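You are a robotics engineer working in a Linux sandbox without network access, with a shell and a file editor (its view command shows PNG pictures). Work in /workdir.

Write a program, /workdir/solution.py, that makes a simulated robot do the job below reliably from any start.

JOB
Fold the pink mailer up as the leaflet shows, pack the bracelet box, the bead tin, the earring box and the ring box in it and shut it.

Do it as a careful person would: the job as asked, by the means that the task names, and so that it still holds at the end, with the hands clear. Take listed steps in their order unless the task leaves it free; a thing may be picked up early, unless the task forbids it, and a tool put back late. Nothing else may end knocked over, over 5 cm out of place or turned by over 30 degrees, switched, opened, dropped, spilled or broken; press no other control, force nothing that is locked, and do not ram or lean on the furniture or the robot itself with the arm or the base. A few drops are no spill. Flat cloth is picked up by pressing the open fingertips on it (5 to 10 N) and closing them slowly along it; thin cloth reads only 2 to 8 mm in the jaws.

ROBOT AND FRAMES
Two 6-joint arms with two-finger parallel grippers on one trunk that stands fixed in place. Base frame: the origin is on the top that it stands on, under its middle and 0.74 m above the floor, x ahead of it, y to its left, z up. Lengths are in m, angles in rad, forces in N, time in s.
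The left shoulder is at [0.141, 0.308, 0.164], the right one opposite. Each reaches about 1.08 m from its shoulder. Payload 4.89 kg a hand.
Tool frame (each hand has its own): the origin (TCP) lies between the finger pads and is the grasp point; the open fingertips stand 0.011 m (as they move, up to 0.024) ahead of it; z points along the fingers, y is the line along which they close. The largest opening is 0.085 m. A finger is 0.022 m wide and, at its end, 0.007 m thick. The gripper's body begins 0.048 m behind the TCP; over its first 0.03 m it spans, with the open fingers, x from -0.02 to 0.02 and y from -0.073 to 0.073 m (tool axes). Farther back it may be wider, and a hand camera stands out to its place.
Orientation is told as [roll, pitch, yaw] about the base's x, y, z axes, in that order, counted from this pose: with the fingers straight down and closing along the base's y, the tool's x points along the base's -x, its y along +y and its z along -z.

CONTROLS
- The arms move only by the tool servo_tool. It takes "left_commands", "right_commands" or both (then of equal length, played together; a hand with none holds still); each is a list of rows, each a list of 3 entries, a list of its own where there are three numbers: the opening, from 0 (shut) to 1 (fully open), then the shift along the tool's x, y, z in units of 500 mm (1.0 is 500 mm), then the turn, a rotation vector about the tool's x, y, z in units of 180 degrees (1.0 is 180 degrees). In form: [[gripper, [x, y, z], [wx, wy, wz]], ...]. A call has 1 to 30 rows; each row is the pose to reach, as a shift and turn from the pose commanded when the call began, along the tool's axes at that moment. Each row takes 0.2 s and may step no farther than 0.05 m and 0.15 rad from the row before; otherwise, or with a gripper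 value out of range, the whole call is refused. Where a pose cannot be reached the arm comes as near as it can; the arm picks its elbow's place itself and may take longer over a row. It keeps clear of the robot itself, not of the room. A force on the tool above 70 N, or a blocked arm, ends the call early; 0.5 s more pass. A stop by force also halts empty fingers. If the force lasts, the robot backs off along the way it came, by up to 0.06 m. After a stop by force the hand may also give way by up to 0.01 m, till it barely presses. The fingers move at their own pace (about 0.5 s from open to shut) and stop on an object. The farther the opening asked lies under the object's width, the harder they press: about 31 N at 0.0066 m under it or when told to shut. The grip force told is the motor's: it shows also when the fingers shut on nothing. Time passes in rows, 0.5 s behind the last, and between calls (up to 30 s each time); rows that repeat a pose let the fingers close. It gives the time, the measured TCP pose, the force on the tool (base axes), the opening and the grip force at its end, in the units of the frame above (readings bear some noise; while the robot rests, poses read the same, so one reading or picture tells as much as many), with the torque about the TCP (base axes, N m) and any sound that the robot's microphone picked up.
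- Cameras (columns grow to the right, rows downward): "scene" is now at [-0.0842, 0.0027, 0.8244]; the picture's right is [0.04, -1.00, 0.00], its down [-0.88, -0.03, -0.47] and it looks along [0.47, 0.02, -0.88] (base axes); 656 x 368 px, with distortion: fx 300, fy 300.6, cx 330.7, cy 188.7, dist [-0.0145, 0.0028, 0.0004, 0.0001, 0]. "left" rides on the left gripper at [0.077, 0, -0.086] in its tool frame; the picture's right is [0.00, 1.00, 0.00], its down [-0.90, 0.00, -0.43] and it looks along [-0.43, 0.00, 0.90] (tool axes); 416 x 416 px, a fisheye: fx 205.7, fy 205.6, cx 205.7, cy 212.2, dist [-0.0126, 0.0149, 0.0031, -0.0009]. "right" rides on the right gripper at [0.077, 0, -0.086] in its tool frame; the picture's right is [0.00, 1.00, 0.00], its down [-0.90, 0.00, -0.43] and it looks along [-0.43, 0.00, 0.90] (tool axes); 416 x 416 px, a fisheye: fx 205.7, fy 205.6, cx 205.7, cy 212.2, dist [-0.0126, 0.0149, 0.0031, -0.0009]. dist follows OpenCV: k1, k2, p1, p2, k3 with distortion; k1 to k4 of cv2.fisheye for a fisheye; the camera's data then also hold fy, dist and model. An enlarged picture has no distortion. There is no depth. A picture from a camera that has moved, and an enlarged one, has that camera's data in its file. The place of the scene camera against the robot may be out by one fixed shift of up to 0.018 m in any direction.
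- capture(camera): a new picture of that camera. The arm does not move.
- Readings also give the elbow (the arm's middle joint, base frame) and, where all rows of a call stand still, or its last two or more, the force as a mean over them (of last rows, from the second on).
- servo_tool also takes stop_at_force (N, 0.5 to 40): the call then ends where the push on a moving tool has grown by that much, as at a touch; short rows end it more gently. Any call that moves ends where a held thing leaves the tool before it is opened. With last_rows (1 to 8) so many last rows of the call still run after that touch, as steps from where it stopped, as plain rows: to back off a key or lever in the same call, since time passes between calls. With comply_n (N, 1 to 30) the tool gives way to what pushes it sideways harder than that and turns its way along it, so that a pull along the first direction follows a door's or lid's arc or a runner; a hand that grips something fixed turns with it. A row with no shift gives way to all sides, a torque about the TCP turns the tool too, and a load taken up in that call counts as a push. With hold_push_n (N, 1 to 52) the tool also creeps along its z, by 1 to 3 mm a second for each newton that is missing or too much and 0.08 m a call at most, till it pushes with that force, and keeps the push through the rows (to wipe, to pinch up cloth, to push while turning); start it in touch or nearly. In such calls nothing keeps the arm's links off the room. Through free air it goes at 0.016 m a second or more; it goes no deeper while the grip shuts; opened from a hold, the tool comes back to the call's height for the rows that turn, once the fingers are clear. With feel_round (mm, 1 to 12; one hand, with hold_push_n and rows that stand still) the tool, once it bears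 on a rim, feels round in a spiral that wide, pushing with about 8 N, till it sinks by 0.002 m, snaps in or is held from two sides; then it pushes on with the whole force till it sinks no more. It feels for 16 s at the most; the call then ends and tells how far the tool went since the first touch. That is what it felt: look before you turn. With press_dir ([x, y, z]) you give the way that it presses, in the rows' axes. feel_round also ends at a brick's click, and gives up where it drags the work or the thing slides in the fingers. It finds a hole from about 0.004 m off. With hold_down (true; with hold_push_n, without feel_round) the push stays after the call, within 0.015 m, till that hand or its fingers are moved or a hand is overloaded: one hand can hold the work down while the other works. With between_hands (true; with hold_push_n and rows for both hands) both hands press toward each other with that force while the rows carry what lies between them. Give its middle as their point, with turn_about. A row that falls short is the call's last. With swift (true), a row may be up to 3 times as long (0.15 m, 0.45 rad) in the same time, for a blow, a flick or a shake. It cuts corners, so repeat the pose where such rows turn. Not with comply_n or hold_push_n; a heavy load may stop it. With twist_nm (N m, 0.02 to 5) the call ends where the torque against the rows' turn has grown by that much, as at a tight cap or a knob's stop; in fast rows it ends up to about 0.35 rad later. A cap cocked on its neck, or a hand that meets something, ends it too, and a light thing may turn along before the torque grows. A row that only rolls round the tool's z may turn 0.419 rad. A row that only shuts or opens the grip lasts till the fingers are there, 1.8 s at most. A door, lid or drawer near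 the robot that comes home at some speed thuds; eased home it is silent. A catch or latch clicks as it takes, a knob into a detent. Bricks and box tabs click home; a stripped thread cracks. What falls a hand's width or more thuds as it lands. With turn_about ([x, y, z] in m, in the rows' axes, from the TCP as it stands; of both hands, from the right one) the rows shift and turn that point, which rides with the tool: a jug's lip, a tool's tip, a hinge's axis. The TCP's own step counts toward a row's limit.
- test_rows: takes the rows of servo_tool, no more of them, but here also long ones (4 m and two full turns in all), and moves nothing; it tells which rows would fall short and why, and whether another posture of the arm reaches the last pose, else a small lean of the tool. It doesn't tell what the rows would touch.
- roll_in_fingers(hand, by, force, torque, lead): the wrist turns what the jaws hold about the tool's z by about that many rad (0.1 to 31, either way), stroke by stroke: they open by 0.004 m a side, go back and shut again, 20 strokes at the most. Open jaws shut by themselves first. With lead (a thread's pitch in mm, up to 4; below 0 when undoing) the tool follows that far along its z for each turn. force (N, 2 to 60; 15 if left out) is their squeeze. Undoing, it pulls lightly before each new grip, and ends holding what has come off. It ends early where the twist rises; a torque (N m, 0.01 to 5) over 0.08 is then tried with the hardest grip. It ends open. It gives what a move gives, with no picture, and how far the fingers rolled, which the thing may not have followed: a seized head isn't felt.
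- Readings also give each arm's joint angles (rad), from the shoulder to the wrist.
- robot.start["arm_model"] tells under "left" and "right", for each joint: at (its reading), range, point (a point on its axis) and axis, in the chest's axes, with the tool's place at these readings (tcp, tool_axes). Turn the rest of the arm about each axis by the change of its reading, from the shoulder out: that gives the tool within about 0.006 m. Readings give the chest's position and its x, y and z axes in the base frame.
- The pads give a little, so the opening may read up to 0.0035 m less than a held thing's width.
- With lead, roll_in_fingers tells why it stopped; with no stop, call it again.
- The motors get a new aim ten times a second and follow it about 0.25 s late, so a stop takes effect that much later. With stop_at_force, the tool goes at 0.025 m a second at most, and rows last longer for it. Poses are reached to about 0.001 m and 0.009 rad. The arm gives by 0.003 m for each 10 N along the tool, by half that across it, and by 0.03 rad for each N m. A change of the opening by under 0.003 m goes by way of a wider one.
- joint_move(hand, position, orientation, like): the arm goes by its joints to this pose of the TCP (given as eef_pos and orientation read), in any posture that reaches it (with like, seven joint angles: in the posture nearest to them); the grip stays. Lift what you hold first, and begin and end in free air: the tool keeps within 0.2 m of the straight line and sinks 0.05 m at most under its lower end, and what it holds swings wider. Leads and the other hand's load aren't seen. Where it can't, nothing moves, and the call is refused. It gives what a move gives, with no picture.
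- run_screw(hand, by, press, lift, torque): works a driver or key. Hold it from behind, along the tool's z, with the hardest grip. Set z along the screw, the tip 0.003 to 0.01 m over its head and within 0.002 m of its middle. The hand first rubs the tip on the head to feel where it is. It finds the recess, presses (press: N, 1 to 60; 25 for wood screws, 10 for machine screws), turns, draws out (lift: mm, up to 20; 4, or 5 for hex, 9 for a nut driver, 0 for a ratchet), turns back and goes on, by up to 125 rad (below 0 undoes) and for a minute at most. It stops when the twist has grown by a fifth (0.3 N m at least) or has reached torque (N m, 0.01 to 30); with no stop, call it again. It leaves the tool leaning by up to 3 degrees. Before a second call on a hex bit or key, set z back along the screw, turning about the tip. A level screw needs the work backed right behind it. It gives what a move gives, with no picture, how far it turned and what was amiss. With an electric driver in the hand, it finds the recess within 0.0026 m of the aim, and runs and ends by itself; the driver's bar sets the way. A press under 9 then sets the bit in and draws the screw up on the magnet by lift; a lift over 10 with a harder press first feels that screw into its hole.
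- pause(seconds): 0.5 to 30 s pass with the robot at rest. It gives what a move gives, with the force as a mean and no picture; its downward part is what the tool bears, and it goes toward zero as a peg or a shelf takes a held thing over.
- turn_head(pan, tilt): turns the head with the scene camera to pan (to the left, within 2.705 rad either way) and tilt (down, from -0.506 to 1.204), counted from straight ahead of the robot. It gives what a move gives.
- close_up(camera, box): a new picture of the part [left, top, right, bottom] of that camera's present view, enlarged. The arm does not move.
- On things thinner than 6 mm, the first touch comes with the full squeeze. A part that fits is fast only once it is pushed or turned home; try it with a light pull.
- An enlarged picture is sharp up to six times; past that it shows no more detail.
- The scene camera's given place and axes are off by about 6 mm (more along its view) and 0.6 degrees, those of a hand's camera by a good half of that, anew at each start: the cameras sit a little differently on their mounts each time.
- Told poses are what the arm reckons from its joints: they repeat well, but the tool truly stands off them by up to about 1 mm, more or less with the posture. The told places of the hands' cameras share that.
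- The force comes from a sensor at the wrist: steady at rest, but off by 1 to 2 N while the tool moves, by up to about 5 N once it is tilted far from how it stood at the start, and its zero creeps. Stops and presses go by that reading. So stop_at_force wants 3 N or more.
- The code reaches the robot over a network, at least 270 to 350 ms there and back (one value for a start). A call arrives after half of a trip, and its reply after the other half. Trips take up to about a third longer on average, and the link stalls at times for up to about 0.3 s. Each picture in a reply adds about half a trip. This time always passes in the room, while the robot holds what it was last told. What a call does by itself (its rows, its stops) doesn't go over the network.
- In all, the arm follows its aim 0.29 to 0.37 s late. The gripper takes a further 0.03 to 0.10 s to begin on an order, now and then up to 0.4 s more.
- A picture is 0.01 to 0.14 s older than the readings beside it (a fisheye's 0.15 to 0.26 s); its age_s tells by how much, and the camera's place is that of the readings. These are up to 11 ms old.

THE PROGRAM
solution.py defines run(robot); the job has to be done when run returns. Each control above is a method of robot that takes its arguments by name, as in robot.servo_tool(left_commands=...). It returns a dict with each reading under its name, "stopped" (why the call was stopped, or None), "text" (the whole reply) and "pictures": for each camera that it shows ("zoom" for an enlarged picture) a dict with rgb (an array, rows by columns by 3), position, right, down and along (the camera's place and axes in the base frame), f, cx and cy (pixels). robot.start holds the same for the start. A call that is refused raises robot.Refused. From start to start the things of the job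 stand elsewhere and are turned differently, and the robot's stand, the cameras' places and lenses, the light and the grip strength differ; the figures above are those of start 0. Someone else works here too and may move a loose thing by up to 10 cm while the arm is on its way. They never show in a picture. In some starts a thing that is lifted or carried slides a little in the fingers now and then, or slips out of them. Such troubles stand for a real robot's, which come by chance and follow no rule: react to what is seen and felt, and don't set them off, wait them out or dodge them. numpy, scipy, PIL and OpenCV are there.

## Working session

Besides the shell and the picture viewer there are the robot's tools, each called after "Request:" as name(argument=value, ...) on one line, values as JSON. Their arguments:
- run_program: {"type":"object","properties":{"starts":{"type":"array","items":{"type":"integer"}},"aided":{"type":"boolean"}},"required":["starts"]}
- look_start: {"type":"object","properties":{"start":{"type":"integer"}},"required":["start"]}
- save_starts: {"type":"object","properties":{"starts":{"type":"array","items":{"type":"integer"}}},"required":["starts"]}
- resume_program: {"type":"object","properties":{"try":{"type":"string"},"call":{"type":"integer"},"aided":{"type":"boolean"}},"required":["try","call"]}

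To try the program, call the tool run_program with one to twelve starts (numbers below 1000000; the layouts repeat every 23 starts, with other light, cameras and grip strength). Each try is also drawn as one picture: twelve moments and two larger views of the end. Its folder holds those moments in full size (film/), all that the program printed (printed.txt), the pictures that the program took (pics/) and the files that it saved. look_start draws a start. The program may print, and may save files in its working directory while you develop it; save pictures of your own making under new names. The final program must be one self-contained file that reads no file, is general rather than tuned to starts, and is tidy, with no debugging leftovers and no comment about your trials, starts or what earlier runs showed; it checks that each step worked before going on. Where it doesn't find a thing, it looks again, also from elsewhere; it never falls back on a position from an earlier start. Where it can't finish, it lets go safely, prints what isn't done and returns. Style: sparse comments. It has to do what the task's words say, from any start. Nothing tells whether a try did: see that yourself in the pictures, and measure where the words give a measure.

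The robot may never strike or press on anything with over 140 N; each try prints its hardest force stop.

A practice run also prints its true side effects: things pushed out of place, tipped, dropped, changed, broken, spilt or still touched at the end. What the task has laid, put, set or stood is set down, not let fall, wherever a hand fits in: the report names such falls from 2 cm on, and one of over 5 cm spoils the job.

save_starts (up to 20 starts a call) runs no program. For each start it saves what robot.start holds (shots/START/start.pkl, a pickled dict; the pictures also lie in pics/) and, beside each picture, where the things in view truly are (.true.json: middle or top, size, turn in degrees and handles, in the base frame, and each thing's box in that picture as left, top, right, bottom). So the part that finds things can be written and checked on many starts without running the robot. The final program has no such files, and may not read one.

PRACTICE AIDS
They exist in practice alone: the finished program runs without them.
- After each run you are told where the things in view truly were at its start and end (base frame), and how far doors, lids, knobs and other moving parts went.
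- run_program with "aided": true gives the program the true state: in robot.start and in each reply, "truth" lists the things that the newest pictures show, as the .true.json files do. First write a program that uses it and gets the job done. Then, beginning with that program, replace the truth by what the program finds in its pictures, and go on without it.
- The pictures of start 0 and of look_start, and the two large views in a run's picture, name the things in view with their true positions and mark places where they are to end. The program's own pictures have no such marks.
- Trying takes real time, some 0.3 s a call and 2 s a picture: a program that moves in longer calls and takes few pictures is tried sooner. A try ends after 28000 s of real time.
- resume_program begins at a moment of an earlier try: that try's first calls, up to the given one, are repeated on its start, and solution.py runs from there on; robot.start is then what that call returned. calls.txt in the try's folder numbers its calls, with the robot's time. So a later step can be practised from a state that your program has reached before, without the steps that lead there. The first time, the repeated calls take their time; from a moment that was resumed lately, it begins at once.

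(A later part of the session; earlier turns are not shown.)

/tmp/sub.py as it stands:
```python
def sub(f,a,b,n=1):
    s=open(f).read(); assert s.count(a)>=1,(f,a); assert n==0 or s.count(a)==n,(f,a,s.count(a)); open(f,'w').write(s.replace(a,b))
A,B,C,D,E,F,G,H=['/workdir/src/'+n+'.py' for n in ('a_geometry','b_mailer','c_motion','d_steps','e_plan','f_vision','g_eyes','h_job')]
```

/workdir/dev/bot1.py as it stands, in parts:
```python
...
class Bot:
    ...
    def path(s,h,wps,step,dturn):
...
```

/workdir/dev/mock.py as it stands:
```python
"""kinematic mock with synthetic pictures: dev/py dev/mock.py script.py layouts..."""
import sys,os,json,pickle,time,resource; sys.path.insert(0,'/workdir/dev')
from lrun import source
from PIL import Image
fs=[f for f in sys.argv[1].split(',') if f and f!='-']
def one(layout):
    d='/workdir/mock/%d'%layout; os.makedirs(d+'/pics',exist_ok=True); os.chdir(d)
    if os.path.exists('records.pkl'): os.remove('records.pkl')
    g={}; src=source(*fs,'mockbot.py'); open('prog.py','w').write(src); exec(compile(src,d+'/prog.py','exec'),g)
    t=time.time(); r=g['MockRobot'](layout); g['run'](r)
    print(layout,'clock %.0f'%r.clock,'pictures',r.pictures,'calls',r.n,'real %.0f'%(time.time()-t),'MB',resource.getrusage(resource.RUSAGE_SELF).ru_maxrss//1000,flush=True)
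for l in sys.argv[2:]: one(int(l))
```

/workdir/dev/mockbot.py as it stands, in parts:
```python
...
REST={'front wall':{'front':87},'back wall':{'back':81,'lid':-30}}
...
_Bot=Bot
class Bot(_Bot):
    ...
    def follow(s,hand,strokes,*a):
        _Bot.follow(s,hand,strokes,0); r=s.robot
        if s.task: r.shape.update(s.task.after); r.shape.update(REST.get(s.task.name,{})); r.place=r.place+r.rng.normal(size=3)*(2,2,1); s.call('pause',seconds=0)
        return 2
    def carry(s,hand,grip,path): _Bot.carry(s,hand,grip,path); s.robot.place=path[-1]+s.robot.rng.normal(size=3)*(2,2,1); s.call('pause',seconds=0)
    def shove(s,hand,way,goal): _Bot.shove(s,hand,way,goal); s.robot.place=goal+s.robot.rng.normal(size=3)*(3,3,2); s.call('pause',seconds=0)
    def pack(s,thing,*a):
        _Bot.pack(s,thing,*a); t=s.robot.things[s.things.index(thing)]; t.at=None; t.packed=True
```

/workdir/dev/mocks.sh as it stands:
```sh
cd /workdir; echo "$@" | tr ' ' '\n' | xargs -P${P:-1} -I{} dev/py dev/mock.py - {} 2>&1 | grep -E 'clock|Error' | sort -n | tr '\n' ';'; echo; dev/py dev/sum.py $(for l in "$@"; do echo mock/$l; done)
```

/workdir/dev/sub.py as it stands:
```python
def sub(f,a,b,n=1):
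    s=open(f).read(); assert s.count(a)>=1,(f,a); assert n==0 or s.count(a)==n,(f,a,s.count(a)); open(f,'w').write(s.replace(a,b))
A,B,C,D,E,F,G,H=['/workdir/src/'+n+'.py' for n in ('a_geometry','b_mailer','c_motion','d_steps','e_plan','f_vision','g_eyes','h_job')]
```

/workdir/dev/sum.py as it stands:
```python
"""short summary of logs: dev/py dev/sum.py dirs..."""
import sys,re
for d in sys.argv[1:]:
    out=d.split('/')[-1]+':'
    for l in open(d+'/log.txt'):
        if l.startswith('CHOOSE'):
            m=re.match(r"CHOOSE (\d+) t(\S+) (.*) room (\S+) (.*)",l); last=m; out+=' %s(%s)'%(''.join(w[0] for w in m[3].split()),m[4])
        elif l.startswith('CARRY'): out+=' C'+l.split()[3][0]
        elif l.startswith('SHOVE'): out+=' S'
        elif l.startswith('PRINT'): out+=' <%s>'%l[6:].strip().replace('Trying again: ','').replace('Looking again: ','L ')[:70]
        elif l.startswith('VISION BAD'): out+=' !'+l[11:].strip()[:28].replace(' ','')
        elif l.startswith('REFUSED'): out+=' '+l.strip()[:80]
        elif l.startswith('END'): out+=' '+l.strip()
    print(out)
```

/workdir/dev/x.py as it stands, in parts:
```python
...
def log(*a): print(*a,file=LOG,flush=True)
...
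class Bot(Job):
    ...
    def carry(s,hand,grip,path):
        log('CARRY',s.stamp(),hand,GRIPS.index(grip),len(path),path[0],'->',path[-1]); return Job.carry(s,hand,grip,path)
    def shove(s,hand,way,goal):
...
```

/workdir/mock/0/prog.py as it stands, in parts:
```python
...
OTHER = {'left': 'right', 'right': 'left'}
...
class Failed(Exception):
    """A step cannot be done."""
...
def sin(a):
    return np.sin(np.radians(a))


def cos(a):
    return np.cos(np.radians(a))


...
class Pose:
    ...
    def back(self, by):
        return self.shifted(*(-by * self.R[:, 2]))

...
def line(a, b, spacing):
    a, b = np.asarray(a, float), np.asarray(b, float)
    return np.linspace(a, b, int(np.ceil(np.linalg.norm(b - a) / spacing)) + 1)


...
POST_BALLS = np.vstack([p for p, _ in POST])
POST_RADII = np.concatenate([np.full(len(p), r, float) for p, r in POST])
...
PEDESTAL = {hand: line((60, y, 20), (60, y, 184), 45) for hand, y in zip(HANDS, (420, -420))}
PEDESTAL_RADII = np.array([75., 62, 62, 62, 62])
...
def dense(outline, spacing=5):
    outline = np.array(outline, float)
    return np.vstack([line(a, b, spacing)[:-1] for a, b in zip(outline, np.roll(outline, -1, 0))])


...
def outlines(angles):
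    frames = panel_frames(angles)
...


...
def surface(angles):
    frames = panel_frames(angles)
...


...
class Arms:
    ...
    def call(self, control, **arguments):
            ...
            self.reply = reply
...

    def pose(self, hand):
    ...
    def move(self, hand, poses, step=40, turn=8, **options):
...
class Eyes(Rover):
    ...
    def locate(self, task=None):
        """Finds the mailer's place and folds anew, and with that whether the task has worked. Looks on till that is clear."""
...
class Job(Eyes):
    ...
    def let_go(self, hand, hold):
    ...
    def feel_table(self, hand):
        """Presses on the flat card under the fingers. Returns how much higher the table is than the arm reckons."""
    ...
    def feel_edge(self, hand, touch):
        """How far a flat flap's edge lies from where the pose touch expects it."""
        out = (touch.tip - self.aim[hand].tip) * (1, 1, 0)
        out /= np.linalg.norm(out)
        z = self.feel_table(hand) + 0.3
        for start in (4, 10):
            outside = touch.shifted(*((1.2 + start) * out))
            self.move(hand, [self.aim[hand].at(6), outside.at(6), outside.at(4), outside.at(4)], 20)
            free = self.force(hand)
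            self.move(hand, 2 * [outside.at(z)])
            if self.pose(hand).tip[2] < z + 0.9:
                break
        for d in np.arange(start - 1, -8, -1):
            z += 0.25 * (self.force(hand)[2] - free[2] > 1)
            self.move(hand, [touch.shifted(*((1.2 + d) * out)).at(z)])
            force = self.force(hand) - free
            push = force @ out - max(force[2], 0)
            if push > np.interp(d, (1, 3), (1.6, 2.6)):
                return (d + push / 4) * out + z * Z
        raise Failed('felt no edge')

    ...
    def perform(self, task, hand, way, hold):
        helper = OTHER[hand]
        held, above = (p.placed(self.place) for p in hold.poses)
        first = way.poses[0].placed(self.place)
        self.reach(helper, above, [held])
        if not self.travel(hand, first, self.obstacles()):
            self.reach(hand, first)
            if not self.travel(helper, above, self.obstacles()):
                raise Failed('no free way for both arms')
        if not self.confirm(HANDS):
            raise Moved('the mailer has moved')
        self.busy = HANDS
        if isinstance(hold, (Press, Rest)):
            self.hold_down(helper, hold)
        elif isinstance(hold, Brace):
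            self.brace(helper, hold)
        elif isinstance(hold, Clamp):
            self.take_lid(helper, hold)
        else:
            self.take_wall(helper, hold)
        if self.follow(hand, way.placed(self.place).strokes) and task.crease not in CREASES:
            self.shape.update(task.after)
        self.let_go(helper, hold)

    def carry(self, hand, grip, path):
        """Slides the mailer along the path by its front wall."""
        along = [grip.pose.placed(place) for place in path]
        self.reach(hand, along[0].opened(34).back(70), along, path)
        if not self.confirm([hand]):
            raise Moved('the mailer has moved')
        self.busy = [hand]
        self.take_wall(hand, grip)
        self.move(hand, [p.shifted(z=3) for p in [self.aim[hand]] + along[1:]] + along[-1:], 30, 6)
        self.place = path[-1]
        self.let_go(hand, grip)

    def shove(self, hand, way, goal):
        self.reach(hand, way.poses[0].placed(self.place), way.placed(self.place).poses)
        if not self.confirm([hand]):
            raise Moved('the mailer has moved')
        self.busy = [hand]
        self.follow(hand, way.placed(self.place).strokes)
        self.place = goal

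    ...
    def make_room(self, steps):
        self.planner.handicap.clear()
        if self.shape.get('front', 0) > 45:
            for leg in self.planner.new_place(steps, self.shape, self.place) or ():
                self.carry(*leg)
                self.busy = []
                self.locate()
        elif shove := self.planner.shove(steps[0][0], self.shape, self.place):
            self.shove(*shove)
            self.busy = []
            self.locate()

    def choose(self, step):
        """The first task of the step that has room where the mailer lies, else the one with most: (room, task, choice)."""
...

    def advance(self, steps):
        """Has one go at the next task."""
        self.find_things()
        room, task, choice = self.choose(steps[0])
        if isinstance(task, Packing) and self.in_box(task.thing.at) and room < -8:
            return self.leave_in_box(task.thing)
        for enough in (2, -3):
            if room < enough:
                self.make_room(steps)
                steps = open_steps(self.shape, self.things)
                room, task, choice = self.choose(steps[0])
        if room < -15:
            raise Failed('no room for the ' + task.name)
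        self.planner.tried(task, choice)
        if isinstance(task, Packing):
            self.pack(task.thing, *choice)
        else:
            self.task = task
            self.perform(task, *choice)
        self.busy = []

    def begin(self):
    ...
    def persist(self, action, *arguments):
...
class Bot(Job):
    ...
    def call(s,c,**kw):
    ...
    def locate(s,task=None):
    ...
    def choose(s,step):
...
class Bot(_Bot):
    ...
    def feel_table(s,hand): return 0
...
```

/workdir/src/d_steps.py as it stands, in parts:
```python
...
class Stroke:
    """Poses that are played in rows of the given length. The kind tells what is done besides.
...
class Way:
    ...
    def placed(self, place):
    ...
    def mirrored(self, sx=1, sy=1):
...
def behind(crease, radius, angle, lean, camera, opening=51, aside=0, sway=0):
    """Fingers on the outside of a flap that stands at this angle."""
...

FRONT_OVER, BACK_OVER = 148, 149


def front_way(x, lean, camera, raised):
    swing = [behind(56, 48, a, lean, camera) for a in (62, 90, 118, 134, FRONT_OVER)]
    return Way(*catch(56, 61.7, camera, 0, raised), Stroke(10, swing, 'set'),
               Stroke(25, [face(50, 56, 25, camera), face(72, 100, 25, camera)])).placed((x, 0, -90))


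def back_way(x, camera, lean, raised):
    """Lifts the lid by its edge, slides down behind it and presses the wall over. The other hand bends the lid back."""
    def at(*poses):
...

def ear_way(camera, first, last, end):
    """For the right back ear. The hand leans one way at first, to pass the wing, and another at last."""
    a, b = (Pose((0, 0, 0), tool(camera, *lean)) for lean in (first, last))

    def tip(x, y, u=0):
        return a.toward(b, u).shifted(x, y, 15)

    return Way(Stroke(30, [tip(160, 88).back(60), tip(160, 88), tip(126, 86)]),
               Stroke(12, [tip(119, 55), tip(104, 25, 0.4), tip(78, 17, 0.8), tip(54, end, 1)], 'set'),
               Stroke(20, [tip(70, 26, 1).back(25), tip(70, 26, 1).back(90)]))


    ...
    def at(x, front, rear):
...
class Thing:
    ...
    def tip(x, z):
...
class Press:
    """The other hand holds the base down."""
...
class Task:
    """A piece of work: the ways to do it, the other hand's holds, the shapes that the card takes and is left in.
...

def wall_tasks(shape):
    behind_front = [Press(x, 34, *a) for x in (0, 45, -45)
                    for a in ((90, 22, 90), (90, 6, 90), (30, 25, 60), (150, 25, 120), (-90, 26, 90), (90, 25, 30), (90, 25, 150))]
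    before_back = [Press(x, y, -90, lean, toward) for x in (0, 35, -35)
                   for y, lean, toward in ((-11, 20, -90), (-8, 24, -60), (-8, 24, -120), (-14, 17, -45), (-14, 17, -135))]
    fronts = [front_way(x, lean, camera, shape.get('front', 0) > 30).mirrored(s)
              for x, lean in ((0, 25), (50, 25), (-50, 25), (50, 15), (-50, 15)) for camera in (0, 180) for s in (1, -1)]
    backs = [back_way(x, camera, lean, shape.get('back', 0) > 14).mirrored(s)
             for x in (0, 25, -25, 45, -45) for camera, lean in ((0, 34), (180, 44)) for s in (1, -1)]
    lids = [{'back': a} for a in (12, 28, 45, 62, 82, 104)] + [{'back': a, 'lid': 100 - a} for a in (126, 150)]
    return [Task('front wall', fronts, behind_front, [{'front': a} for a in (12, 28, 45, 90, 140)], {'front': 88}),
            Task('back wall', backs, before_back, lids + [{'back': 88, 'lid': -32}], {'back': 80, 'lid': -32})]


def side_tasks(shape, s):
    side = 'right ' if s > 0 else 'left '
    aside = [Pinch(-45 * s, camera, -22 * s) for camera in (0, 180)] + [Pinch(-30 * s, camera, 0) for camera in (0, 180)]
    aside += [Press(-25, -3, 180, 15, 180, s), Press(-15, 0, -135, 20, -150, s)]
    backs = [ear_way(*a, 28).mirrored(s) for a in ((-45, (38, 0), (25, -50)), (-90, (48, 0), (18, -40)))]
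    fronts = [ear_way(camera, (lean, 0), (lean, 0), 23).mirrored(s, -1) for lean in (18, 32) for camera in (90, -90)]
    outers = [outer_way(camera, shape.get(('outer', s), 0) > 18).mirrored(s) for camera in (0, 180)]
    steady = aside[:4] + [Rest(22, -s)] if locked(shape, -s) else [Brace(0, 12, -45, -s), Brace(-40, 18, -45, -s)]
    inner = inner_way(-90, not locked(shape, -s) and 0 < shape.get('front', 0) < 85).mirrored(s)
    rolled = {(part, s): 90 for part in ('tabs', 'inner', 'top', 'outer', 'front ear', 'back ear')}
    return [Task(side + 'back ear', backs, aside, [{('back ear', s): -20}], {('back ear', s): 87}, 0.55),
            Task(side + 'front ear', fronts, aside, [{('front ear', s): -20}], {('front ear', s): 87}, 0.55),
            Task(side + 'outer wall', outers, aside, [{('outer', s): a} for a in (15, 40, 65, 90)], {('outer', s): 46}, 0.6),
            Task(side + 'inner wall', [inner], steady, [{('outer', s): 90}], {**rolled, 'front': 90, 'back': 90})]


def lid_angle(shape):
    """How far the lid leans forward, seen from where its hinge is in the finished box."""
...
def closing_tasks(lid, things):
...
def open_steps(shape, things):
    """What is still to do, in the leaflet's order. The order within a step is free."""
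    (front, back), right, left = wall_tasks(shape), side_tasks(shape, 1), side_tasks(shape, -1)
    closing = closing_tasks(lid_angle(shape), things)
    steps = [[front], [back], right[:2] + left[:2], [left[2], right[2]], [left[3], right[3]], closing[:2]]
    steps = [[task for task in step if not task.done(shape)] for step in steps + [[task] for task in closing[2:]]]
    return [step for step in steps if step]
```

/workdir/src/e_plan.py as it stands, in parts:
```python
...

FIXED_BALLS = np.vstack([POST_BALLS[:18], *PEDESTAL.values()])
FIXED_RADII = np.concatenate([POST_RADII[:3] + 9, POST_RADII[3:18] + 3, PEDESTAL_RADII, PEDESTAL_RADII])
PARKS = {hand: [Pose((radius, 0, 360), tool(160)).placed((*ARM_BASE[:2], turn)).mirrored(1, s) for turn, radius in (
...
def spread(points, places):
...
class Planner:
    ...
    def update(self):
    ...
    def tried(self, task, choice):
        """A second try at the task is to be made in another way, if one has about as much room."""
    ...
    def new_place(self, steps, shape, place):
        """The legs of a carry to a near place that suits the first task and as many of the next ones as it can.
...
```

```bash
cd /tmp; cat > e.py <<'E'
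from sub import *
sub(H,'''        z = self.feel_table(hand) + 0.3
        for start in (4, 10):''','''        low = self.feel_table(hand) + 0.3
        for start in (4, 10):''')
sub(H,'''            self.move(hand, 2 * [outside.at(z)])
            if self.pose(hand).tip[2] < z + 0.9:
                break''','''            self.move(hand, 2 * [outside.at(low)])
            z = low - np.clip(self.pose(hand).tip[2] - low - 0.2, 0, 1.2)
            if z < low - 0.2:
                self.move(hand, 2 * [outside.at(z)])
            if self.pose(hand).tip[2] < low + 0.8:
                break''')
sub(E,'''FIXED_BALLS = np.vstack([POST_BALLS[:18], *PEDESTAL.values()])
FIXED_RADII = np.concatenate([POST_RADII[:3] + 9, POST_RADII[3:18] + 3, PEDESTAL_RADII, PEDESTAL_RADII])''',
'''FIXED_BALLS = np.vstack([POST_BALLS[:18], *PEDESTAL.values(), *[line((60, y, 10), (60, y, 50), 20) for y in (420, -420)]])
FIXED_RADII = np.concatenate([POST_RADII[:3] + 9, POST_RADII[3:18] + 3, PEDESTAL_RADII, PEDESTAL_RADII, 6 * [100]])''')
sub(D,'''def ear_way(camera, first, last, end):
    """For the right back ear. The hand leans one way at first, to pass the wing, and another at last."""''','''def ear_way(camera, first, last, entry, end):
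    """For the right back ear. The hand leans one way at first, to pass the wing, and another at last."""''')
sub(D,'''Stroke(30, [tip(160, 88).back(60), tip(160, 88), tip(126, 86)]),''','''Stroke(30, [tip(*entry[0]).back(60)] + [tip(*point) for point in entry]),''')
sub(D,'''    backs = [ear_way(*a, 28).mirrored(s) for a''','''    backs = [ear_way(*a, [(160, 88), (126, 86)], 28).mirrored(s) for a''')
sub(D,'''    fronts = [ear_way(camera, (lean, 0), (lean, 0), 23).mirrored''','''    outward = np.linspace(min(shape.get(('front ear', s), 0) - 45, -75), -40, 3)
    entry = [(83.5 + r * cos(a), 56 - r * sin(a)) for r, a in zip((56, 50, 45), outward)]
    fronts = [ear_way(camera, (lean, 0), (lean, 0), entry, 23).mirrored''')
sub(D,'''    return [Task('front wall', fronts, behind_front, [{'front': a} for a in (12, 28, 45, 90, 140)], {'front': 88}),''',
'''    upright = 0.93 if shape.get('back', 0) < 14 else 0.65
    return [Task('front wall', fronts, behind_front, [{'front': a} for a in (12, 28, 45, 90, 140)], {'front': 88}, upright),''')
E
python3 e.py; cd /workdir; P=2 bash dev/mocks.sh 1 3 7 10 17 18 | cut -c1-420; grep -h -E "^(SHOVE|CARRY)" mock/{1,3,7,10,17,18}/log.txt | awk '{print}' | cut -c1-100 | grep -A2 SHOVE
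```

```text
1 clock 833 pictures 112 calls 416 real 104 MB 248;3 clock 847 pictures 114 calls 426 real 105 MB 324;7 clock 908 pictures 125 calls 461 real 100 MB 241;10 clock 816 pictures 113 calls 415 real 85 MB 253;17 clock 55 pictures 12 calls 27 real 17 MB 188;18 clock 860 pictures 120 calls 439 real 106 MB 248;
1: fw(-13) fw(-13) fw(-13) bw(1) Cr bw(17) rbe(-20) Cr rbe(25) rfe(13) lbe(-20) Cr lbe(15) lfe(15) low(16) row(-20) Cr row(17) riw(15) liw(-10) Cr liw(25) rw(22) lw(10) t(24) bb(16) bt(25) eb(25) rb(25) l(9) <The mailer is folded, packed and shut.> END 413 t821/104/96
3: !thing fw(-20) S fw(8) bw(-20) Cr bw(15) rbe(-20) Cr rbe(16) rfe(6) lbe(-20) Cr lbe(22) lfe(17) low(18) row(13) liw(19) riw(13) rw(-20) Cr rw(22) lw(17) t(25) bb(16) bt(25) eb(22) rb(25) l(-1) Cr l(23) <The mailer is folded, packed and shut.> END 424 t837/105/97
7: fw(-20) S fw(25) bw(-20) Cr bw(2) rbe(-20) Cl rbe(24) rfe(-20) Cl rfe(24) lfe(5) lbe(-20) Cr lbe(10) low(11) row(-20) Cr row(12) liw(-20) Cr liw(15) riw(-20) Cr riw(18) lw(-1) Cr rw(25) lw(22) t(13) bb(15) bt(25) eb(24) rb(25) l(3) <The mailer is folded, packed and shut.> END 459 t898/100/93
10: fw(-20) S fw(23) bw(-20) Cr bw(6) rbe(-20) Cr rbe(22) rfe(19) lbe(-20) Cr lbe(19) lfe(21) low(20) row(-20) Cr row(17) riw(2) liw(-17) Cr liw(19) rw(9) lw(10) t(24) bb(15) bt(25) eb(25) rb(25) l(11) <The mailer is folded, packed and shut.> END 413 t806/85/80
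17: fw(-20) fw(-20) fw(-20) <no room for the front wall> fw(-20) fw(-20) fw(-20) <no room for the front wall> fw(-20) fw(-20) fw(-20) <no room for the front wall> fw(-20) fw(-20) fw(-20) <no room for the front wall> fw(-20) fw(-20) fw(-20) <no room for the front wall> <FAILED the front wall would not go> END 25 t46/16/16
18: fw(-20) S fw(16) bw(-20) Cr bw(14) rbe(-20) Cr rbe(25) rfe(25) lbe(-20) Cr lbe(11) lfe(16) low(15) row(-20) Cr row(16) liw(-11) Cr liw(21) riw(-20) Cr riw(9) rw(25) lw(19) t(24) bb(16) bt(24) eb(24) rb(24) l(-7) Cr l(15) <The mailer is folded, packed and shut.> END 437 t850/106/103
SHOVE 21 t53/12/10 right [ 40.9 151.  276.9] -> [ 34.6 202.7 276.9]
CARRY 54 t123/31/26 right 2 6 [ 33.7 198.8 277.2] -> [ 93.7 178.8 237.2]
CARRY 89 t196/40/35 right 2 6 [ 92.6 180.1 237.5] -> [192.6 160.1 287.5]
--
SHOVE 22 t53/11/11 right [ 42.9 152.9 282.1] -> [ 31.2 207.6 282.1]
CARRY 56 t125/22/21 right 2 3 [ 27.4 209.  280. ] -> [ 39.4 183.  260. ]
CARRY 91 t201/28/27 left 6 20 [ 41.5 188.8 260. ] -> [ 81.5 168.8 320. ]
--
SHOVE 21 t49/12/12 left [ 44.9 178.  287.9] -> [ 32.6 216.1 287.9]
CARRY 52 t115/25/24 right 2 8 [ 33.9 214.9 286.7] -> [ 99.9 168.9 231.7]
CARRY 88 t192/32/30 right 2 6 [105.  163.6 234.3] -> [205.  143.6 284.3]
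--
SHOVE 21 t49/13/12 left [ 78.1 163.  300.1] -> [ 44.  221.8 300.1]
CARRY 53 t116/28/27 right 2 9 [ 44.3 225.6 301.7] -> [ 98.3 171.6 231.7]
CARRY 88 t193/35/34 right 2 7 [ 95.1 172.7 231.9] -> [195.1 152.7 291.9]
```

```bash
cd /workdir; cat dev/mockbot.py | cut -c1-220
```

```text
import json
from PIL import Image
REST={'front wall':{'front':87},'back wall':{'back':81,'lid':-30}}
class MockRobot:
    class Refused(Exception): pass
    def __init__(s,layout):
        s.rng=np.random.default_rng(layout); st=pickle.load(open('/workdir/shots/%d/start.pkl'%(layout%23),'rb')); T={}
        for c in ('scene','left','right'):
            for t in json.load(open('/workdir/shots/%d/pics/000_%s.true.json'%(layout%23,c)))['things']: T[t['name']]=t
        s.place,s.world=world(T); s.A=T['ring box']['centre'][1]<0; s.shape={}; s.things=s.world.things; s.inbox={}
        a,b=[np.array(T[n]['centre'])*1e3 for n in ('bracelet box','ring box')]; c=(a+b)/2; s.tray=np.array((c[0],c[1],atan2(*(b-a)[1::-1])+90))
        l=T.get('mailer leaflet'); s.leaflet=np.array((l['centre'][0]*1e3,l['centre'][1]*1e3,l['yaw']) if l else (-175,-124,91.))
        s.cams={c:{k:v for k,v in st['pictures'][c].items() if k!='rgb'} for c in st['pictures']}
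        s.mounts={c:s.rng.normal(size=6)*np.array(3*[d]+3*[.5])*0.6 for c,d in (('scene',10),('left',4),('right',4))}
        class R: start=st
        a=Arms(R); s.at={h:[a.pose(h).tcp,a.pose(h).R,a.pose(h).opening] for h in HANDS}; s.held={h:0 for h in HANDS}
        s.clock=0; s.n=0; s.pictures=0; s.start=s.reply()
    def truth(s):
        def e(n,p,z=0): return dict(name=n,centre=[p[0]/1e3,p[1]/1e3,z/1e3],yaw=p[2],foot_top_z=[z/1e3,0])
        out=[e('pink mailer',s.place),e('order tray',s.tray),e('mailer leaflet',s.leaflet)]+[e(t.name,t.at[:3]-(0,0,90),t.at[3]) for t in s.things if t.at is not None]
        return out+[dict(name='pink mailer '+n,now=s.shape.get(k,0)) for n,k in NAMES.items()]
    def reply(s,text=''):
        r=dict(clock=s.clock,stopped=None,text=text,truth=s.truth())
        for h,(tcp,R,w) in s.at.items():
            r.update({h+'_eef_pos':tcp/1e3,h+'_orientation':Rotation.from_matrix(R@DOWN).as_euler('xyz'),h+'_grip_width':max(w,s.held[h])/1e3,h+'_wrist_force':[0,0,0],h+'_grasp_force':30*(w<s.held[h])})
        return r
    def servo_tool(s,left_commands=None,right_commands=None,**k):
        s.n+=1
        for h,rows in zip(HANDS,(left_commands,right_commands)):
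            if not rows: continue
            assert 1<=len(rows)<=30; tcp,R,_=s.at[h]; n=len(rows)
            for w,shift,turn in rows:
                new=[tcp+R@np.array(shift)*500,R@cv2.Rodrigues(np.array(turn,float)*np.pi)[0],w*85]
                if np.linalg.norm(new[0]-s.at[h][0])>50 or np.linalg.norm(rotvec(s.at[h][1].T@new[1]))>0.15 or not 0<=w<=1: raise s.Refused('step too long')
                s.at[h]=new
            if w*85>s.held[h]+2: s.held[h]=0
        s.clock+=0.2*n+1; return s.reply()
    def pause(s,seconds): s.n+=1; s.clock+=seconds; return s.reply()
    def turn_head(s,pan,tilt):
        s.n+=1; c=s.cams['scene']; R=ry(np.degrees(tilt)); c.update(along=R@X,right=-Y,down=-R@Z); return s.reply()
    def draw(s,camera,p):
        v=View.__new__(View); v.camera,v.picture=Camera(camera,0),p; v.camera.mount=s.mounts[camera]; v.origin=1000*np.array(p['position']); v.axes=np.array([p[a] for a in('right','down','along')])
        W,H=p['size']; im=np.full((2*H,2*W,3),(150,110,70),np.uint8); items=[]
        def poly(P,col,d=None):
            P=P[(P-v.origin)@v.axes[2]>-20]
            if len(P)>2: items.append((np.linalg.norm(P.mean(0)-v.origin) if d is None else d,'p',np.int32(16*(2*v.project(P)+.5)),col))
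        x0,x1,y0,y1=(-70,750,-540,830) if s.A else (-440,380,-830,540)
        poly(dense(level(rectangle(x0,x1,y0,y1),0),10),(150,170,161),1e5)
        for f in TRAY: poly(to_base(f,s.tray),(190,150,100),9e4)
        poly(to_base(dense(level(rectangle(-57,57,-152,152),8)),s.tray),(235,232,225),8e4)
        for f in LEAFLET[::-1]: poly(to_base(f,s.leaflet),(228,228,224),7e4)
        for u in(-100,0,100):
            for w in(.25,.6): poly(to_base(dense(np.array(rectangle(u-25,u+25,w-.07,w+.07))@[[1,0,0],[0,152,265]]-(0,98,0)),s.leaflet),(225,150,165),6e4)
        for f in mailer_model(np.array([*s.place,*[s.shape.get(n,0) for n in CREASES]])): poly(f,(225,160,172))
        for t,col in zip(s.things,((110,150,90),(200,165,60),(40,75,130),(170,40,45))):
            at=t.at if t.at is not None else np.array([*to_base(t.spot,s.place)[:2],s.place[2],t.spot[2]]) if t.packed else None
            if at is not None:
                for f in rigid(prism(t.outline,t.size[2]))(at): poly(f,col)
        for h,(tcp,R,w) in s.at.items():
            B=balls(h,inverse(h,tcp[None],R[None]),w)[0]
            for i,(b,r) in enumerate(zip(B,RADII)):
                d=np.linalg.norm(b-v.origin)
                if (b-v.origin)@v.axes[2]>0.3*d and d>2*r: items.append((d,'c',(np.int32(2*v.project(b)),int(1.8*p['f']*r/d)),(30,30,32) if i>=GRIPPER else (170,172,175)))
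        for d,k,geo,col in sorted(items,key=lambda i:-i[0]):
            if k=='p': cv2.fillPoly(im,[geo],col,shift=4)
            else: cv2.circle(im,geo[0],geo[1],col,-1)
        im=np.uint8(np.clip(cv2.resize(im,(W,H),interpolation=cv2.INTER_AREA)+s.rng.normal(size=(H,W,3))*2,0,255))
        s.n+=1; s.pictures+=1; s.clock+=0.6; Image.fromarray(im).save('pics/%03d_%s.png'%(s.n,'zoom' if p.get('zoom') else camera)); return dict(p,rgb=im)
    def capture(s,camera):
        p=dict(s.cams[camera],size=(656,368) if camera=='scene' else (416,416))
        if camera!='scene':
            tcp,R,_=s.at[camera]; a=np.array([-.43,0,.9]); a/=np.linalg.norm(a); p.update(position=(tcp+R@CAMERA)/1e3,right=R@Y,along=R@a,down=R@np.cross(a,Y))
        return dict(text='',pictures={camera:s.draw(camera,p)},truth=s.truth())
    def close_up(s,camera,box):
        c=s.cams[camera]; k=656/max(box[2]-box[0],box[3]-box[1])
        p=dict({a:c[a] for a in('position','right','down','along')},f=c['f']*k,cx=(c['cx']-box[0])*k,cy=(c['cy']-box[1])*k,size=(int((box[2]-box[0])*k),int((box[3]-box[1])*k)),zoom=True)
        return dict(text='',pictures={'zoom':s.draw(camera,p)},truth=s.truth())
_Bot=Bot
class Bot(_Bot):
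    def feel_edge(s,hand,touch): return np.zeros(3)
    def feel_table(s,hand): return 0
    def grip(s,hand,pose,what,width,step): s.robot.held[hand]=width; _Bot.grip(s,hand,pose,what,width,step)
    def follow(s,hand,strokes,*a):
        _Bot.follow(s,hand,strokes,0); r=s.robot
        if s.task: r.shape.update(s.task.after); r.shape.update(REST.get(s.task.name,{})); r.place=r.place+r.rng.normal(size=3)*(2,2,1); s.call('pause',seconds=0)
        return 2
    def carry(s,hand,grip,path): _Bot.carry(s,hand,grip,path); s.robot.place=path[-1]+s.robot.rng.normal(size=3)*(2,2,1); s.call('pause',seconds=0)
    def shove(s,hand,way,goal): _Bot.shove(s,hand,way,goal); s.robot.place=goal+s.robot.rng.normal(size=3)*(3,3,2); s.call('pause',seconds=0)
    def pack(s,thing,*a):
        _Bot.pack(s,thing,*a); t=s.robot.things[s.things.index(thing)]; t.at=None; t.packed=True
```

```bash
cd /tmp; cat > e.py <<'E'
from sub import *
sub(D,'''def front_way(x, lean, camera, raised):
    swing = [behind(56, 48, a, lean, camera) for a in (62, 90, 118, 134, FRONT_OVER)]''','''def front_way(x, lean, camera, raised, over):
    swing = [behind(56, 48, min(a, over), lean, camera) for a in (62, 90, 118, 134, over)]''')
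sub(D,'''FRONT_OVER, BACK_OVER = 148, 149''','''FRONT_OVER, BACK_OVER, HANDLE_OVER = 148, 149, 105''')
sub(D,'''def wall_tasks(shape):
    behind_front = [Press(x, 34, *a) for x in (0, 45, -45)
                    for a in ((90, 22, 90), (90, 6, 90), (30, 25, 60), (150, 25, 120), (-90, 26, 90), (90, 25, 30), (90, 25, 150))]
    before_back = [Press(x, y, -90, lean, toward) for x in (0, 35, -35)
                   for y, lean, toward in ((-11, 20, -90), (-8, 24, -60), (-8, 24, -120), (-14, 17, -45), (-14, 17, -135))]
    fronts = [front_way(x, lean, camera, shape.get('front', 0) > 30).mirrored(s)
              for x, lean in ((0, 25), (50, 25), (-50, 25), (50, 15), (-50, 15)) for camera in (0, 180) for s in (1, -1)]
    backs = [back_way(x, camera, lean, shape.get('back', 0) > 14).mirrored(s)
             for x in (0, 25, -25, 45, -45) for camera, lean in ((0, 34), (180, 44)) for s in (1, -1)]
    lids = [{'back': a} for a in (12, 28, 45, 62, 82, 104)] + [{'back': a, 'lid': 100 - a} for a in (126, 150)]
    upright = 0.93 if shape.get('back', 0) < 14 else 0.65
    return [Task('front wall', fronts, behind_front, [{'front': a} for a in (12, 28, 45, 90, 140)], {'front': 88}, upright),
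            Task('back wall', backs, before_back, lids + [{'back': 88, 'lid': -32}], {'back': 80, 'lid': -32})]
''','''def front_task(shape, over=FRONT_OVER):
    """A crease springs back to about 0.64 of the angle that it was held at. This one can be made good till the back wall stands."""
    holds = [Press(x, 34, *a) for x in (0, 45, -45)
             for a in ((90, 22, 90), (90, 6, 90), (30, 25, 60), (150, 25, 120), (-90, 26, 90), (90, 25, 30), (90, 25, 150))]
    ways = [front_way(x, lean, camera, shape.get('front', 0) > 30, over).mirrored(s)
            for x, lean in ((0, 25), (50, 25), (-50, 25), (50, 15), (-50, 15)) for camera in (0, 180) for s in (1, -1)]
    shapes = [{'front': min(a, over)} for a in (12, 28, 45, 68, 90, 115, 140)]
    return Task('front wall', ways, holds, shapes, {'front': 0.64 * (over - 10)}, 0.93 if shape.get('back', 0) < 14 else 0.65)


def back_task(shape):
    holds = [Press(x, y, -90, lean, toward) for x in (0, 35, -35)
             for y, lean, toward in ((-11, 20, -90), (-8, 24, -60), (-8, 24, -120), (-14, 17, -45), (-14, 17, -135))]
    ways = [back_way(x, camera, lean, shape.get('back', 0) > 14).mirrored(s)
            for x in (0, 25, -25, 45, -45) for camera, lean in ((0, 34), (180, 44)) for s in (1, -1)]
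    shapes = [{'back': a} for a in (12, 28, 45, 62, 82, 104)] + [{'back': a, 'lid': 100 - a} for a in (126, 150)]
    return Task('back wall', ways, holds, shapes + [{'back': 88, 'lid': -32}], {'back': 80, 'lid': -32})
''')
sub(D,'''    (front, back), right, left = wall_tasks(shape), side_tasks(shape, 1), side_tasks(shape, -1)
    closing = closing_tasks(lid_angle(shape), things)
    steps = [[front], [back], right''','''    right, left, closing = side_tasks(shape, 1), side_tasks(shape, -1), closing_tasks(lid_angle(shape), things)
    steps = [[front_task(shape)], [back_task(shape)], right''')
sub(H,'''    def shove(self, hand, way, goal):
        self.reach''','''    def shove(self, hand, way, goal):
        """Pushes the flat mailer sideways."""
        self.reach''')
sub(H,'''        self.follow(hand, way.placed(self.place).strokes)
        self.place = goal
''','''        self.follow(hand, way.placed(self.place).strokes)
        self.place, self.busy = goal, []
        self.locate()
''')
sub(H,'''        self.let_go(hand, grip)

''','''        self.let_go(hand, grip)
        self.busy = []
        self.locate()

''')
sub(H,'''        self.let_go(helper, hold)
''','''        self.let_go(helper, hold)
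        self.busy = []
''')
sub(H,'''        helper = OTHER[hand]
''','''        helper, self.task = OTHER[hand], task
''')
sub(H,'''        self.planner.handicap.clear()
        if self.shape.get('front', 0) > 45:
            for leg in self.planner.new_place(steps, self.shape, self.place) or ():
                self.carry(*leg)
                self.busy = []
                self.locate()
        elif shove := self.planner.shove(steps[0][0], self.shape, self.place):
            self.shove(*shove)
            self.busy = []
            self.locate()
''','''        """Moves the mailer. Where no shove helps, the front wall is raised half way to serve as a handle."""
        self.planner.handicap.clear()
        if self.shape.get('front', 0) < 45:
            if shove := self.planner.shove(steps[0][0], self.shape, self.place):
                return self.shove(*shove)
            handle = front_task(self.shape, HANDLE_OVER)
            if self.choose([handle])[0] < 2 and (shove := self.planner.shove(handle, self.shape, self.place)):
                self.shove(*shove)
            self.attempt(*self.choose([handle]))
            self.locate(handle)
            self.task = None
        if self.shape.get('front', 0) >= 45:
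            for leg in self.planner.new_place(open_steps(self.shape, self.things), self.shape, self.place) or ():
                self.carry(*leg)
''')
sub(H,'''    def advance(self, steps):''','''    def attempt(self, room, task, choice):
        if room < -15:
            raise Failed('no room for the ' + task.name)
        self.planner.tried(task, choice)
        if isinstance(task, Packing):
            self.pack(task.thing, *choice)
        else:
            self.perform(task, *choice)

    def advance(self, steps):''')
sub(H,'''        if room < -15:
            raise Failed('no room for the ' + task.name)
        self.planner.tried(task, choice)
        if isinstance(task, Packing):
            self.pack(task.thing, *choice)
        else:
            self.task = task
            self.perform(task, *choice)
        self.busy = []
''','''        self.attempt(room, task, choice)
''')
E
python3 e.py; cd /workdir; python3 - <<'E'
import re
p='/workdir/dev/mockbot.py'; s=open(p).read()
s=s.replace("r.shape.update(REST.get(s.task.name,{}));","r.shape.update(REST.get(s.task.name,{}) if s.task.after.get('front',99)>70 else {});")
s=s.replace("def carry(s,hand,grip,path): _Bot.carry(s,hand,grip,path); s.robot.place=path[-1]+s.robot.rng.normal(size=3)*(2,2,1); s.call('pause',seconds=0)","def carry(s,hand,grip,path): s.goal=path[-1]+s.robot.rng.normal(size=3)*(2,2,1); _Bot.carry(s,hand,grip,path)\n    goal=None\n    def locate(s,task=None):\n        if s.goal is not None and np.abs(s.goal-s.place).max()<15: s.robot.place=s.goal; s.call('pause',seconds=0)\n        s.goal=None; _Bot.locate(s,task)")
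s=s.replace("def shove(s,hand,way,goal): _Bot.shove(s,hand,way,goal); s.robot.place=goal+s.robot.rng.normal(size=3)*(3,3,2); s.call('pause',seconds=0)","def shove(s,hand,way,goal): s.goal=goal+s.robot.rng.normal(size=3)*(2,2,1.5); _Bot.shove(s,hand,way,goal)")
open(p,'w').write(s)
E
grep -n "wall_tasks" dev/*.py src/*.py | head; P=2 bash dev/mocks.sh 1 17  | cut -c1-420; grep -h -E "^(SHOVE|CARRY)" mock/{1,17}/log.txt | awk '{print}' | cut -c1-100
```

```text
1 clock 875 pictures 118 calls 438 real 111 MB 269;17 clock 885 pictures 123 calls 452 real 124 MB 269;
1: fw(-13) fw(7) fw(7) Cr fw(13) bw(-20) Cr bw(19) rbe(-20) Cr rbe(24) rfe(6) lbe(-20) Cr lbe(18) lfe(18) low(16) row(-20) Cr row(10) liw(19) riw(3) rw(10) lw(-9) Cr lw(25) t(24) bb(14) bt(25) eb(25) rb(25) l(12) <The mailer is folded, packed and shut.> END 436 t866/111/95
17: fw(-20) fw(-20) S fw(-7) Cr fw(21) bw(-20) Cl bw(5) rbe(-5) Cr rbe(14) rfe(12) lbe(-15) Cr lbe(12) lfe(13) low(11) row(14) liw(16) riw(-20) Cr riw(14) rw(20) lw(25) t(24) bb(16) bt(25) eb(25) rb(25) l(-20) Cr l(16) <The mailer is folded, packed and shut.> END 450 t876/124/110
CARRY 45 t110/32/24 right 2 3 [ 56.9 174.9 255.3] -> [ 16.9 174.9 255.3]
CARRY 74 t164/45/36 right 2 5 [ 20.1 171.  255.4] -> [100.1 171.  235.4]
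CARRY 108 t237/52/42 right 2 6 [ 97.9 171.4 235.3] -> [197.9 151.4 285.3]
CARRY 155 t333/62/52 right 4 16 [197.4 151.  282.8] -> [157.4 131.  132.8]
CARRY 220 t458/77/65 right 4 13 [156.1 128.5 131.6] -> [256.1 168.5 251.6]
CARRY 308 t614/94/81 right 4 3 [253.3 177.2 248.8] -> [233.3 137.2 258.8]
SHOVE 20 t46/11/9 right [ 71. 172. 249.] -> [ 68.1 164.5 249. ]
CARRY 54 t117/28/24 right 2 2 [ 68.3 167.8 246.6] -> [ 48.3 147.8 236.6]
CARRY 84 t172/47/40 left 5 10 [ 42.7 149.1 239.4] -> [ 96.7 123.1 299.4]
CARRY 119 t247/54/47 right 4 11 [ 95.9 130.6 299.2] -> [295.9 210.6 249.2]
CARRY 165 t345/67/57 right 4 2 [294.  217.7 252.6] -> [314.  237.7 242.6]
CARRY 271 t543/96/84 right 4 4 [313.7 238.3 244.8] -> [259.7 172.3 254.8]
CARRY 418 t813/121/107 right 8 4 [254.9 166.  256.4] -> [234.9 186.  286.4]
```

```bash
cd /workdir; python3 - <<'E'
p='/workdir/dev/x.py'; s=open(p).read()
s=s.replace("""len(path),path[0],'->',path[-1]); return""","""len(path),path[0],'->',path[-1],'gaps post/pedestal',s.fine(path)); return""")
s=s.replace("""    def shove(s,hand,way,goal):
        log(""","""    def fine(s,path):
        P=np.vstack([np.linspace(a,b,8) for a,b in zip(path,path[1:])]); c=surface({**s.shape,'front':90}); c=np.vstack([dense(o,5) for o in outlines({**s.shape,'front':90}).values()]); c=spread(c[(c[:,2]>6)&(c[:,2]<62)],P)
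        return np.array([np.hypot(c[...,0],c[...,1]).min()-56,np.hypot(c[...,0]-60,np.abs(c[...,1])-420).min()-100])
    def shove(s,hand,way,goal):
        log(""",1)
open(p,'w').write(s)
E
cat > dev/early.py <<'E'
def script(b):
    b.persist(b.begin)
    while (steps:=open_steps(b.shape,b.things)) and steps[0][0].name.endswith(('front wall','back wall','back ear')) and not b.shape.get(('back ear',1),0)>40 and not b.shape.get(('back ear',-1),0)>40:
        b.task=None; b.advance(steps); b.locate(b.task)
E
echo 1 3 5 6 7 9 10 11 13 15 17 18 20 21 | tr ' ' '\n' | xargs -P2 -I{} dev/py dev/mock.py early.py {} >/dev/null 2>&1; for l in 1 3 5 6 7 9 10 11 13 15 17 18 20 21; do dev/py dev/sum.py mock/$l | cut -c1-130; grep -h -E "^CARRY" mock/$l/log.txt | cut -d' ' -f4- | cut -c1-100; done
```

```text
1: fw(-13) fw(7) fw(7) Cr fw(13) bw(-20) Cr bw(19) rbe(-20) Cr rbe(24) END 136 t291/53/48
right 2 3 [ 56.9 174.9 255.3] -> [ 16.9 174.9 255.3] gaps post/pedestal [10.4  3. ]
right 2 5 [ 20.1 171.  255.4] -> [100.1 171.  235.4] gaps post/pedestal [13.8 11.7]
right 2 6 [ 97.9 171.4 235.3] -> [197.9 151.4 285.3] gaps post/pedestal [13.8 18.9]
3: !thing fw(-20) S fw(5) bw(-20) Cr bw(17) rbe(-20) Cr rbe(24) END 118 t255/42/38
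right 2 6 [ 37.6 205.5 275.8] -> [ 97.6 173.5 233.3] gaps post/pedestal [5.5 8.4]
right 2 7 [ 95.9 171.6 233.6] -> [215.9 151.6 283.6] gaps post/pedestal [12.2 27.9]
5: fw(-20) fw(-20) fw(-20) <FAILED no room for the front wall> END 20 t46/11/10
6: fw(-20) fw(-20) fw(-20) <FAILED no room for the front wall> END 20 t46/10/10
7: fw(-20) S fw(11) bw(-20) Cr bw(-4) Cr bw(3) rbe(-20) Cl rbe(21) END 129 t270/45/42
right 2 3 [ 32.  207.2 281.7] -> [ 32.  187.2 261.7] gaps post/pedestal [ 7.8 11.2]
right 2 2 [ 30.4 184.6 260.3] -> [ 38.4 184.6 260.3] gaps post/pedestal [16.7  7.4]
left 6 21 [ 37.7 186.1 257.9] -> [ 77.7 166.1 317.9] gaps post/pedestal [6.1 1.2]
9: !thing fw(-20) S fw(7) bw(-20) Cr bw(3) rbe(-20) Cr rbe(25) END 118 t249/48/44
right 2 6 [ 43.5 193.6 273. ] -> [ 83.5 181.6 238. ] gaps post/pedestal [0.1 1.8]
right 2 7 [ 84.3 181.1 239.2] -> [184.3 141.1 289.2] gaps post/pedestal [17.6  4.6]
10: fw(-20) S fw(2) bw(-20) Cr bw(3) rbe(-20) Cr rbe(25) END 115 t245/39/37
right 2 8 [ 32.1 211.1 289.6] -> [ 78.1 185.1 232.1] gaps post/pedestal [10.3  7.8]
right 2 8 [ 73.8 187.9 231.4] -> [213.8 147.9 281.4] gaps post/pedestal [1.9 6.5]
11: fw(-20) fw(-20) fw(-20) <FAILED no room for the front wall> END 20 t46/11/10
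13: fw(-20) fw(-20) S fw(3) Cr fw(17) bw(-20) Cr bw(5) rbe(-20) Cr rbe(22) END 149 t316/62/57
right 2 3 [ 47.4 183.2 263.1] -> [  7.4 183.2 253.1] gaps post/pedestal [5.  9.2]
right 2 3 [  9.5 184.2 253.1] -> [ 43.5 184.2 263.1] gaps post/pedestal [ 7.6 10.2]
right 2 10 [ 45.3 183.  263.9] -> [205.3 143.  283.9] gaps post/pedestal [ 3.5 10.8]
15: fw(-20) fw(-20) S fw(-9) Cr fw(14) bw(-20) Cl bw(8) lfe(-1) Cl rbe(19) END 144 t304/59/55
right 2 3 [ 68.6 202.1 274.8] -> [ 28.6 202.1 274.8] gaps post/pedestal [6.9 5.8]
left 6 20 [ 33.1 205.  276.6] -> [273.1 139.  444.1] gaps post/pedestal [ 6.9 31.1]
left 0 16 [275.5 140.6 443.2] -> [415.5 -99.4 503.2] gaps post/pedestal [ 58.4 118.5]
17: fw(-20) fw(-20) S fw(-7) Cr fw(21) bw(-20) Cl bw(5) rbe(-5) Cr rbe(14) END 148 t310/66/62
right 2 2 [ 68.3 167.8 246.6] -> [ 48.3 147.8 236.6] gaps post/pedestal [19.6  6.6]
left 5 10 [ 42.7 149.1 239.4] -> [ 96.7 123.1 299.4] gaps post/pedestal [ 7.6 24.3]
right 4 11 [ 95.9 130.6 299.2] -> [295.9 210.6 249.2] gaps post/pedestal [36.9 42.9]
18: fw(-20) S fw(5) bw(-20) Cr bw(18) rbe(-20) Cr rbe(25) END 115 t244/40/39
right 2 8 [ 39.8 220.3 299.8] -> [ 99.8 172.3 234.8] gaps post/pedestal [10.   8.3]
right 2 7 [ 97.2 173.2 233. ] -> [217.2 153.2 283. ] gaps post/pedestal [12.8 19.4]
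20: fw(-20) fw(-20) S fw(0) Cr fw(23) bw(-20) Cr bw(10) rbe(-20) Cr rbe(15) END 146 t309/60/57
right 2 2 [ 62.4 213.3 287.2] -> [ 62.4 233.3 297.2] gaps post/pedestal [27.6 31. ]
right 2 7 [ 61.  225.1 296.4] -> [ 93.  185.1 236.4] gaps post/pedestal [6.4 4.8]
right 2 7 [ 94.4 185.4 238.5] -> [194.4 165.4 288.5] gaps post/pedestal [27.1  3.4]
21: !thing fw(-20) fw(-20) S fw(5) Cr fw(24) bw(-20) Cl bw(3) lfe(-10) Cr rbe(14) END 145 t305/58/55
right 2 3 [ 64.  207.4 278.6] -> [ 24.  207.4 278.6] gaps post/pedestal [ 9.5 13. ]
left 6 19 [ 28.4 206.2 278.3] -> [262.4 132.2 438.3] gaps post/pedestal [ 7.2 38.2]
right 8 11 [262.  129.8 436.9] -> [ 62.  169.8 356.9] gaps post/pedestal [ 8.6 84.7]
```

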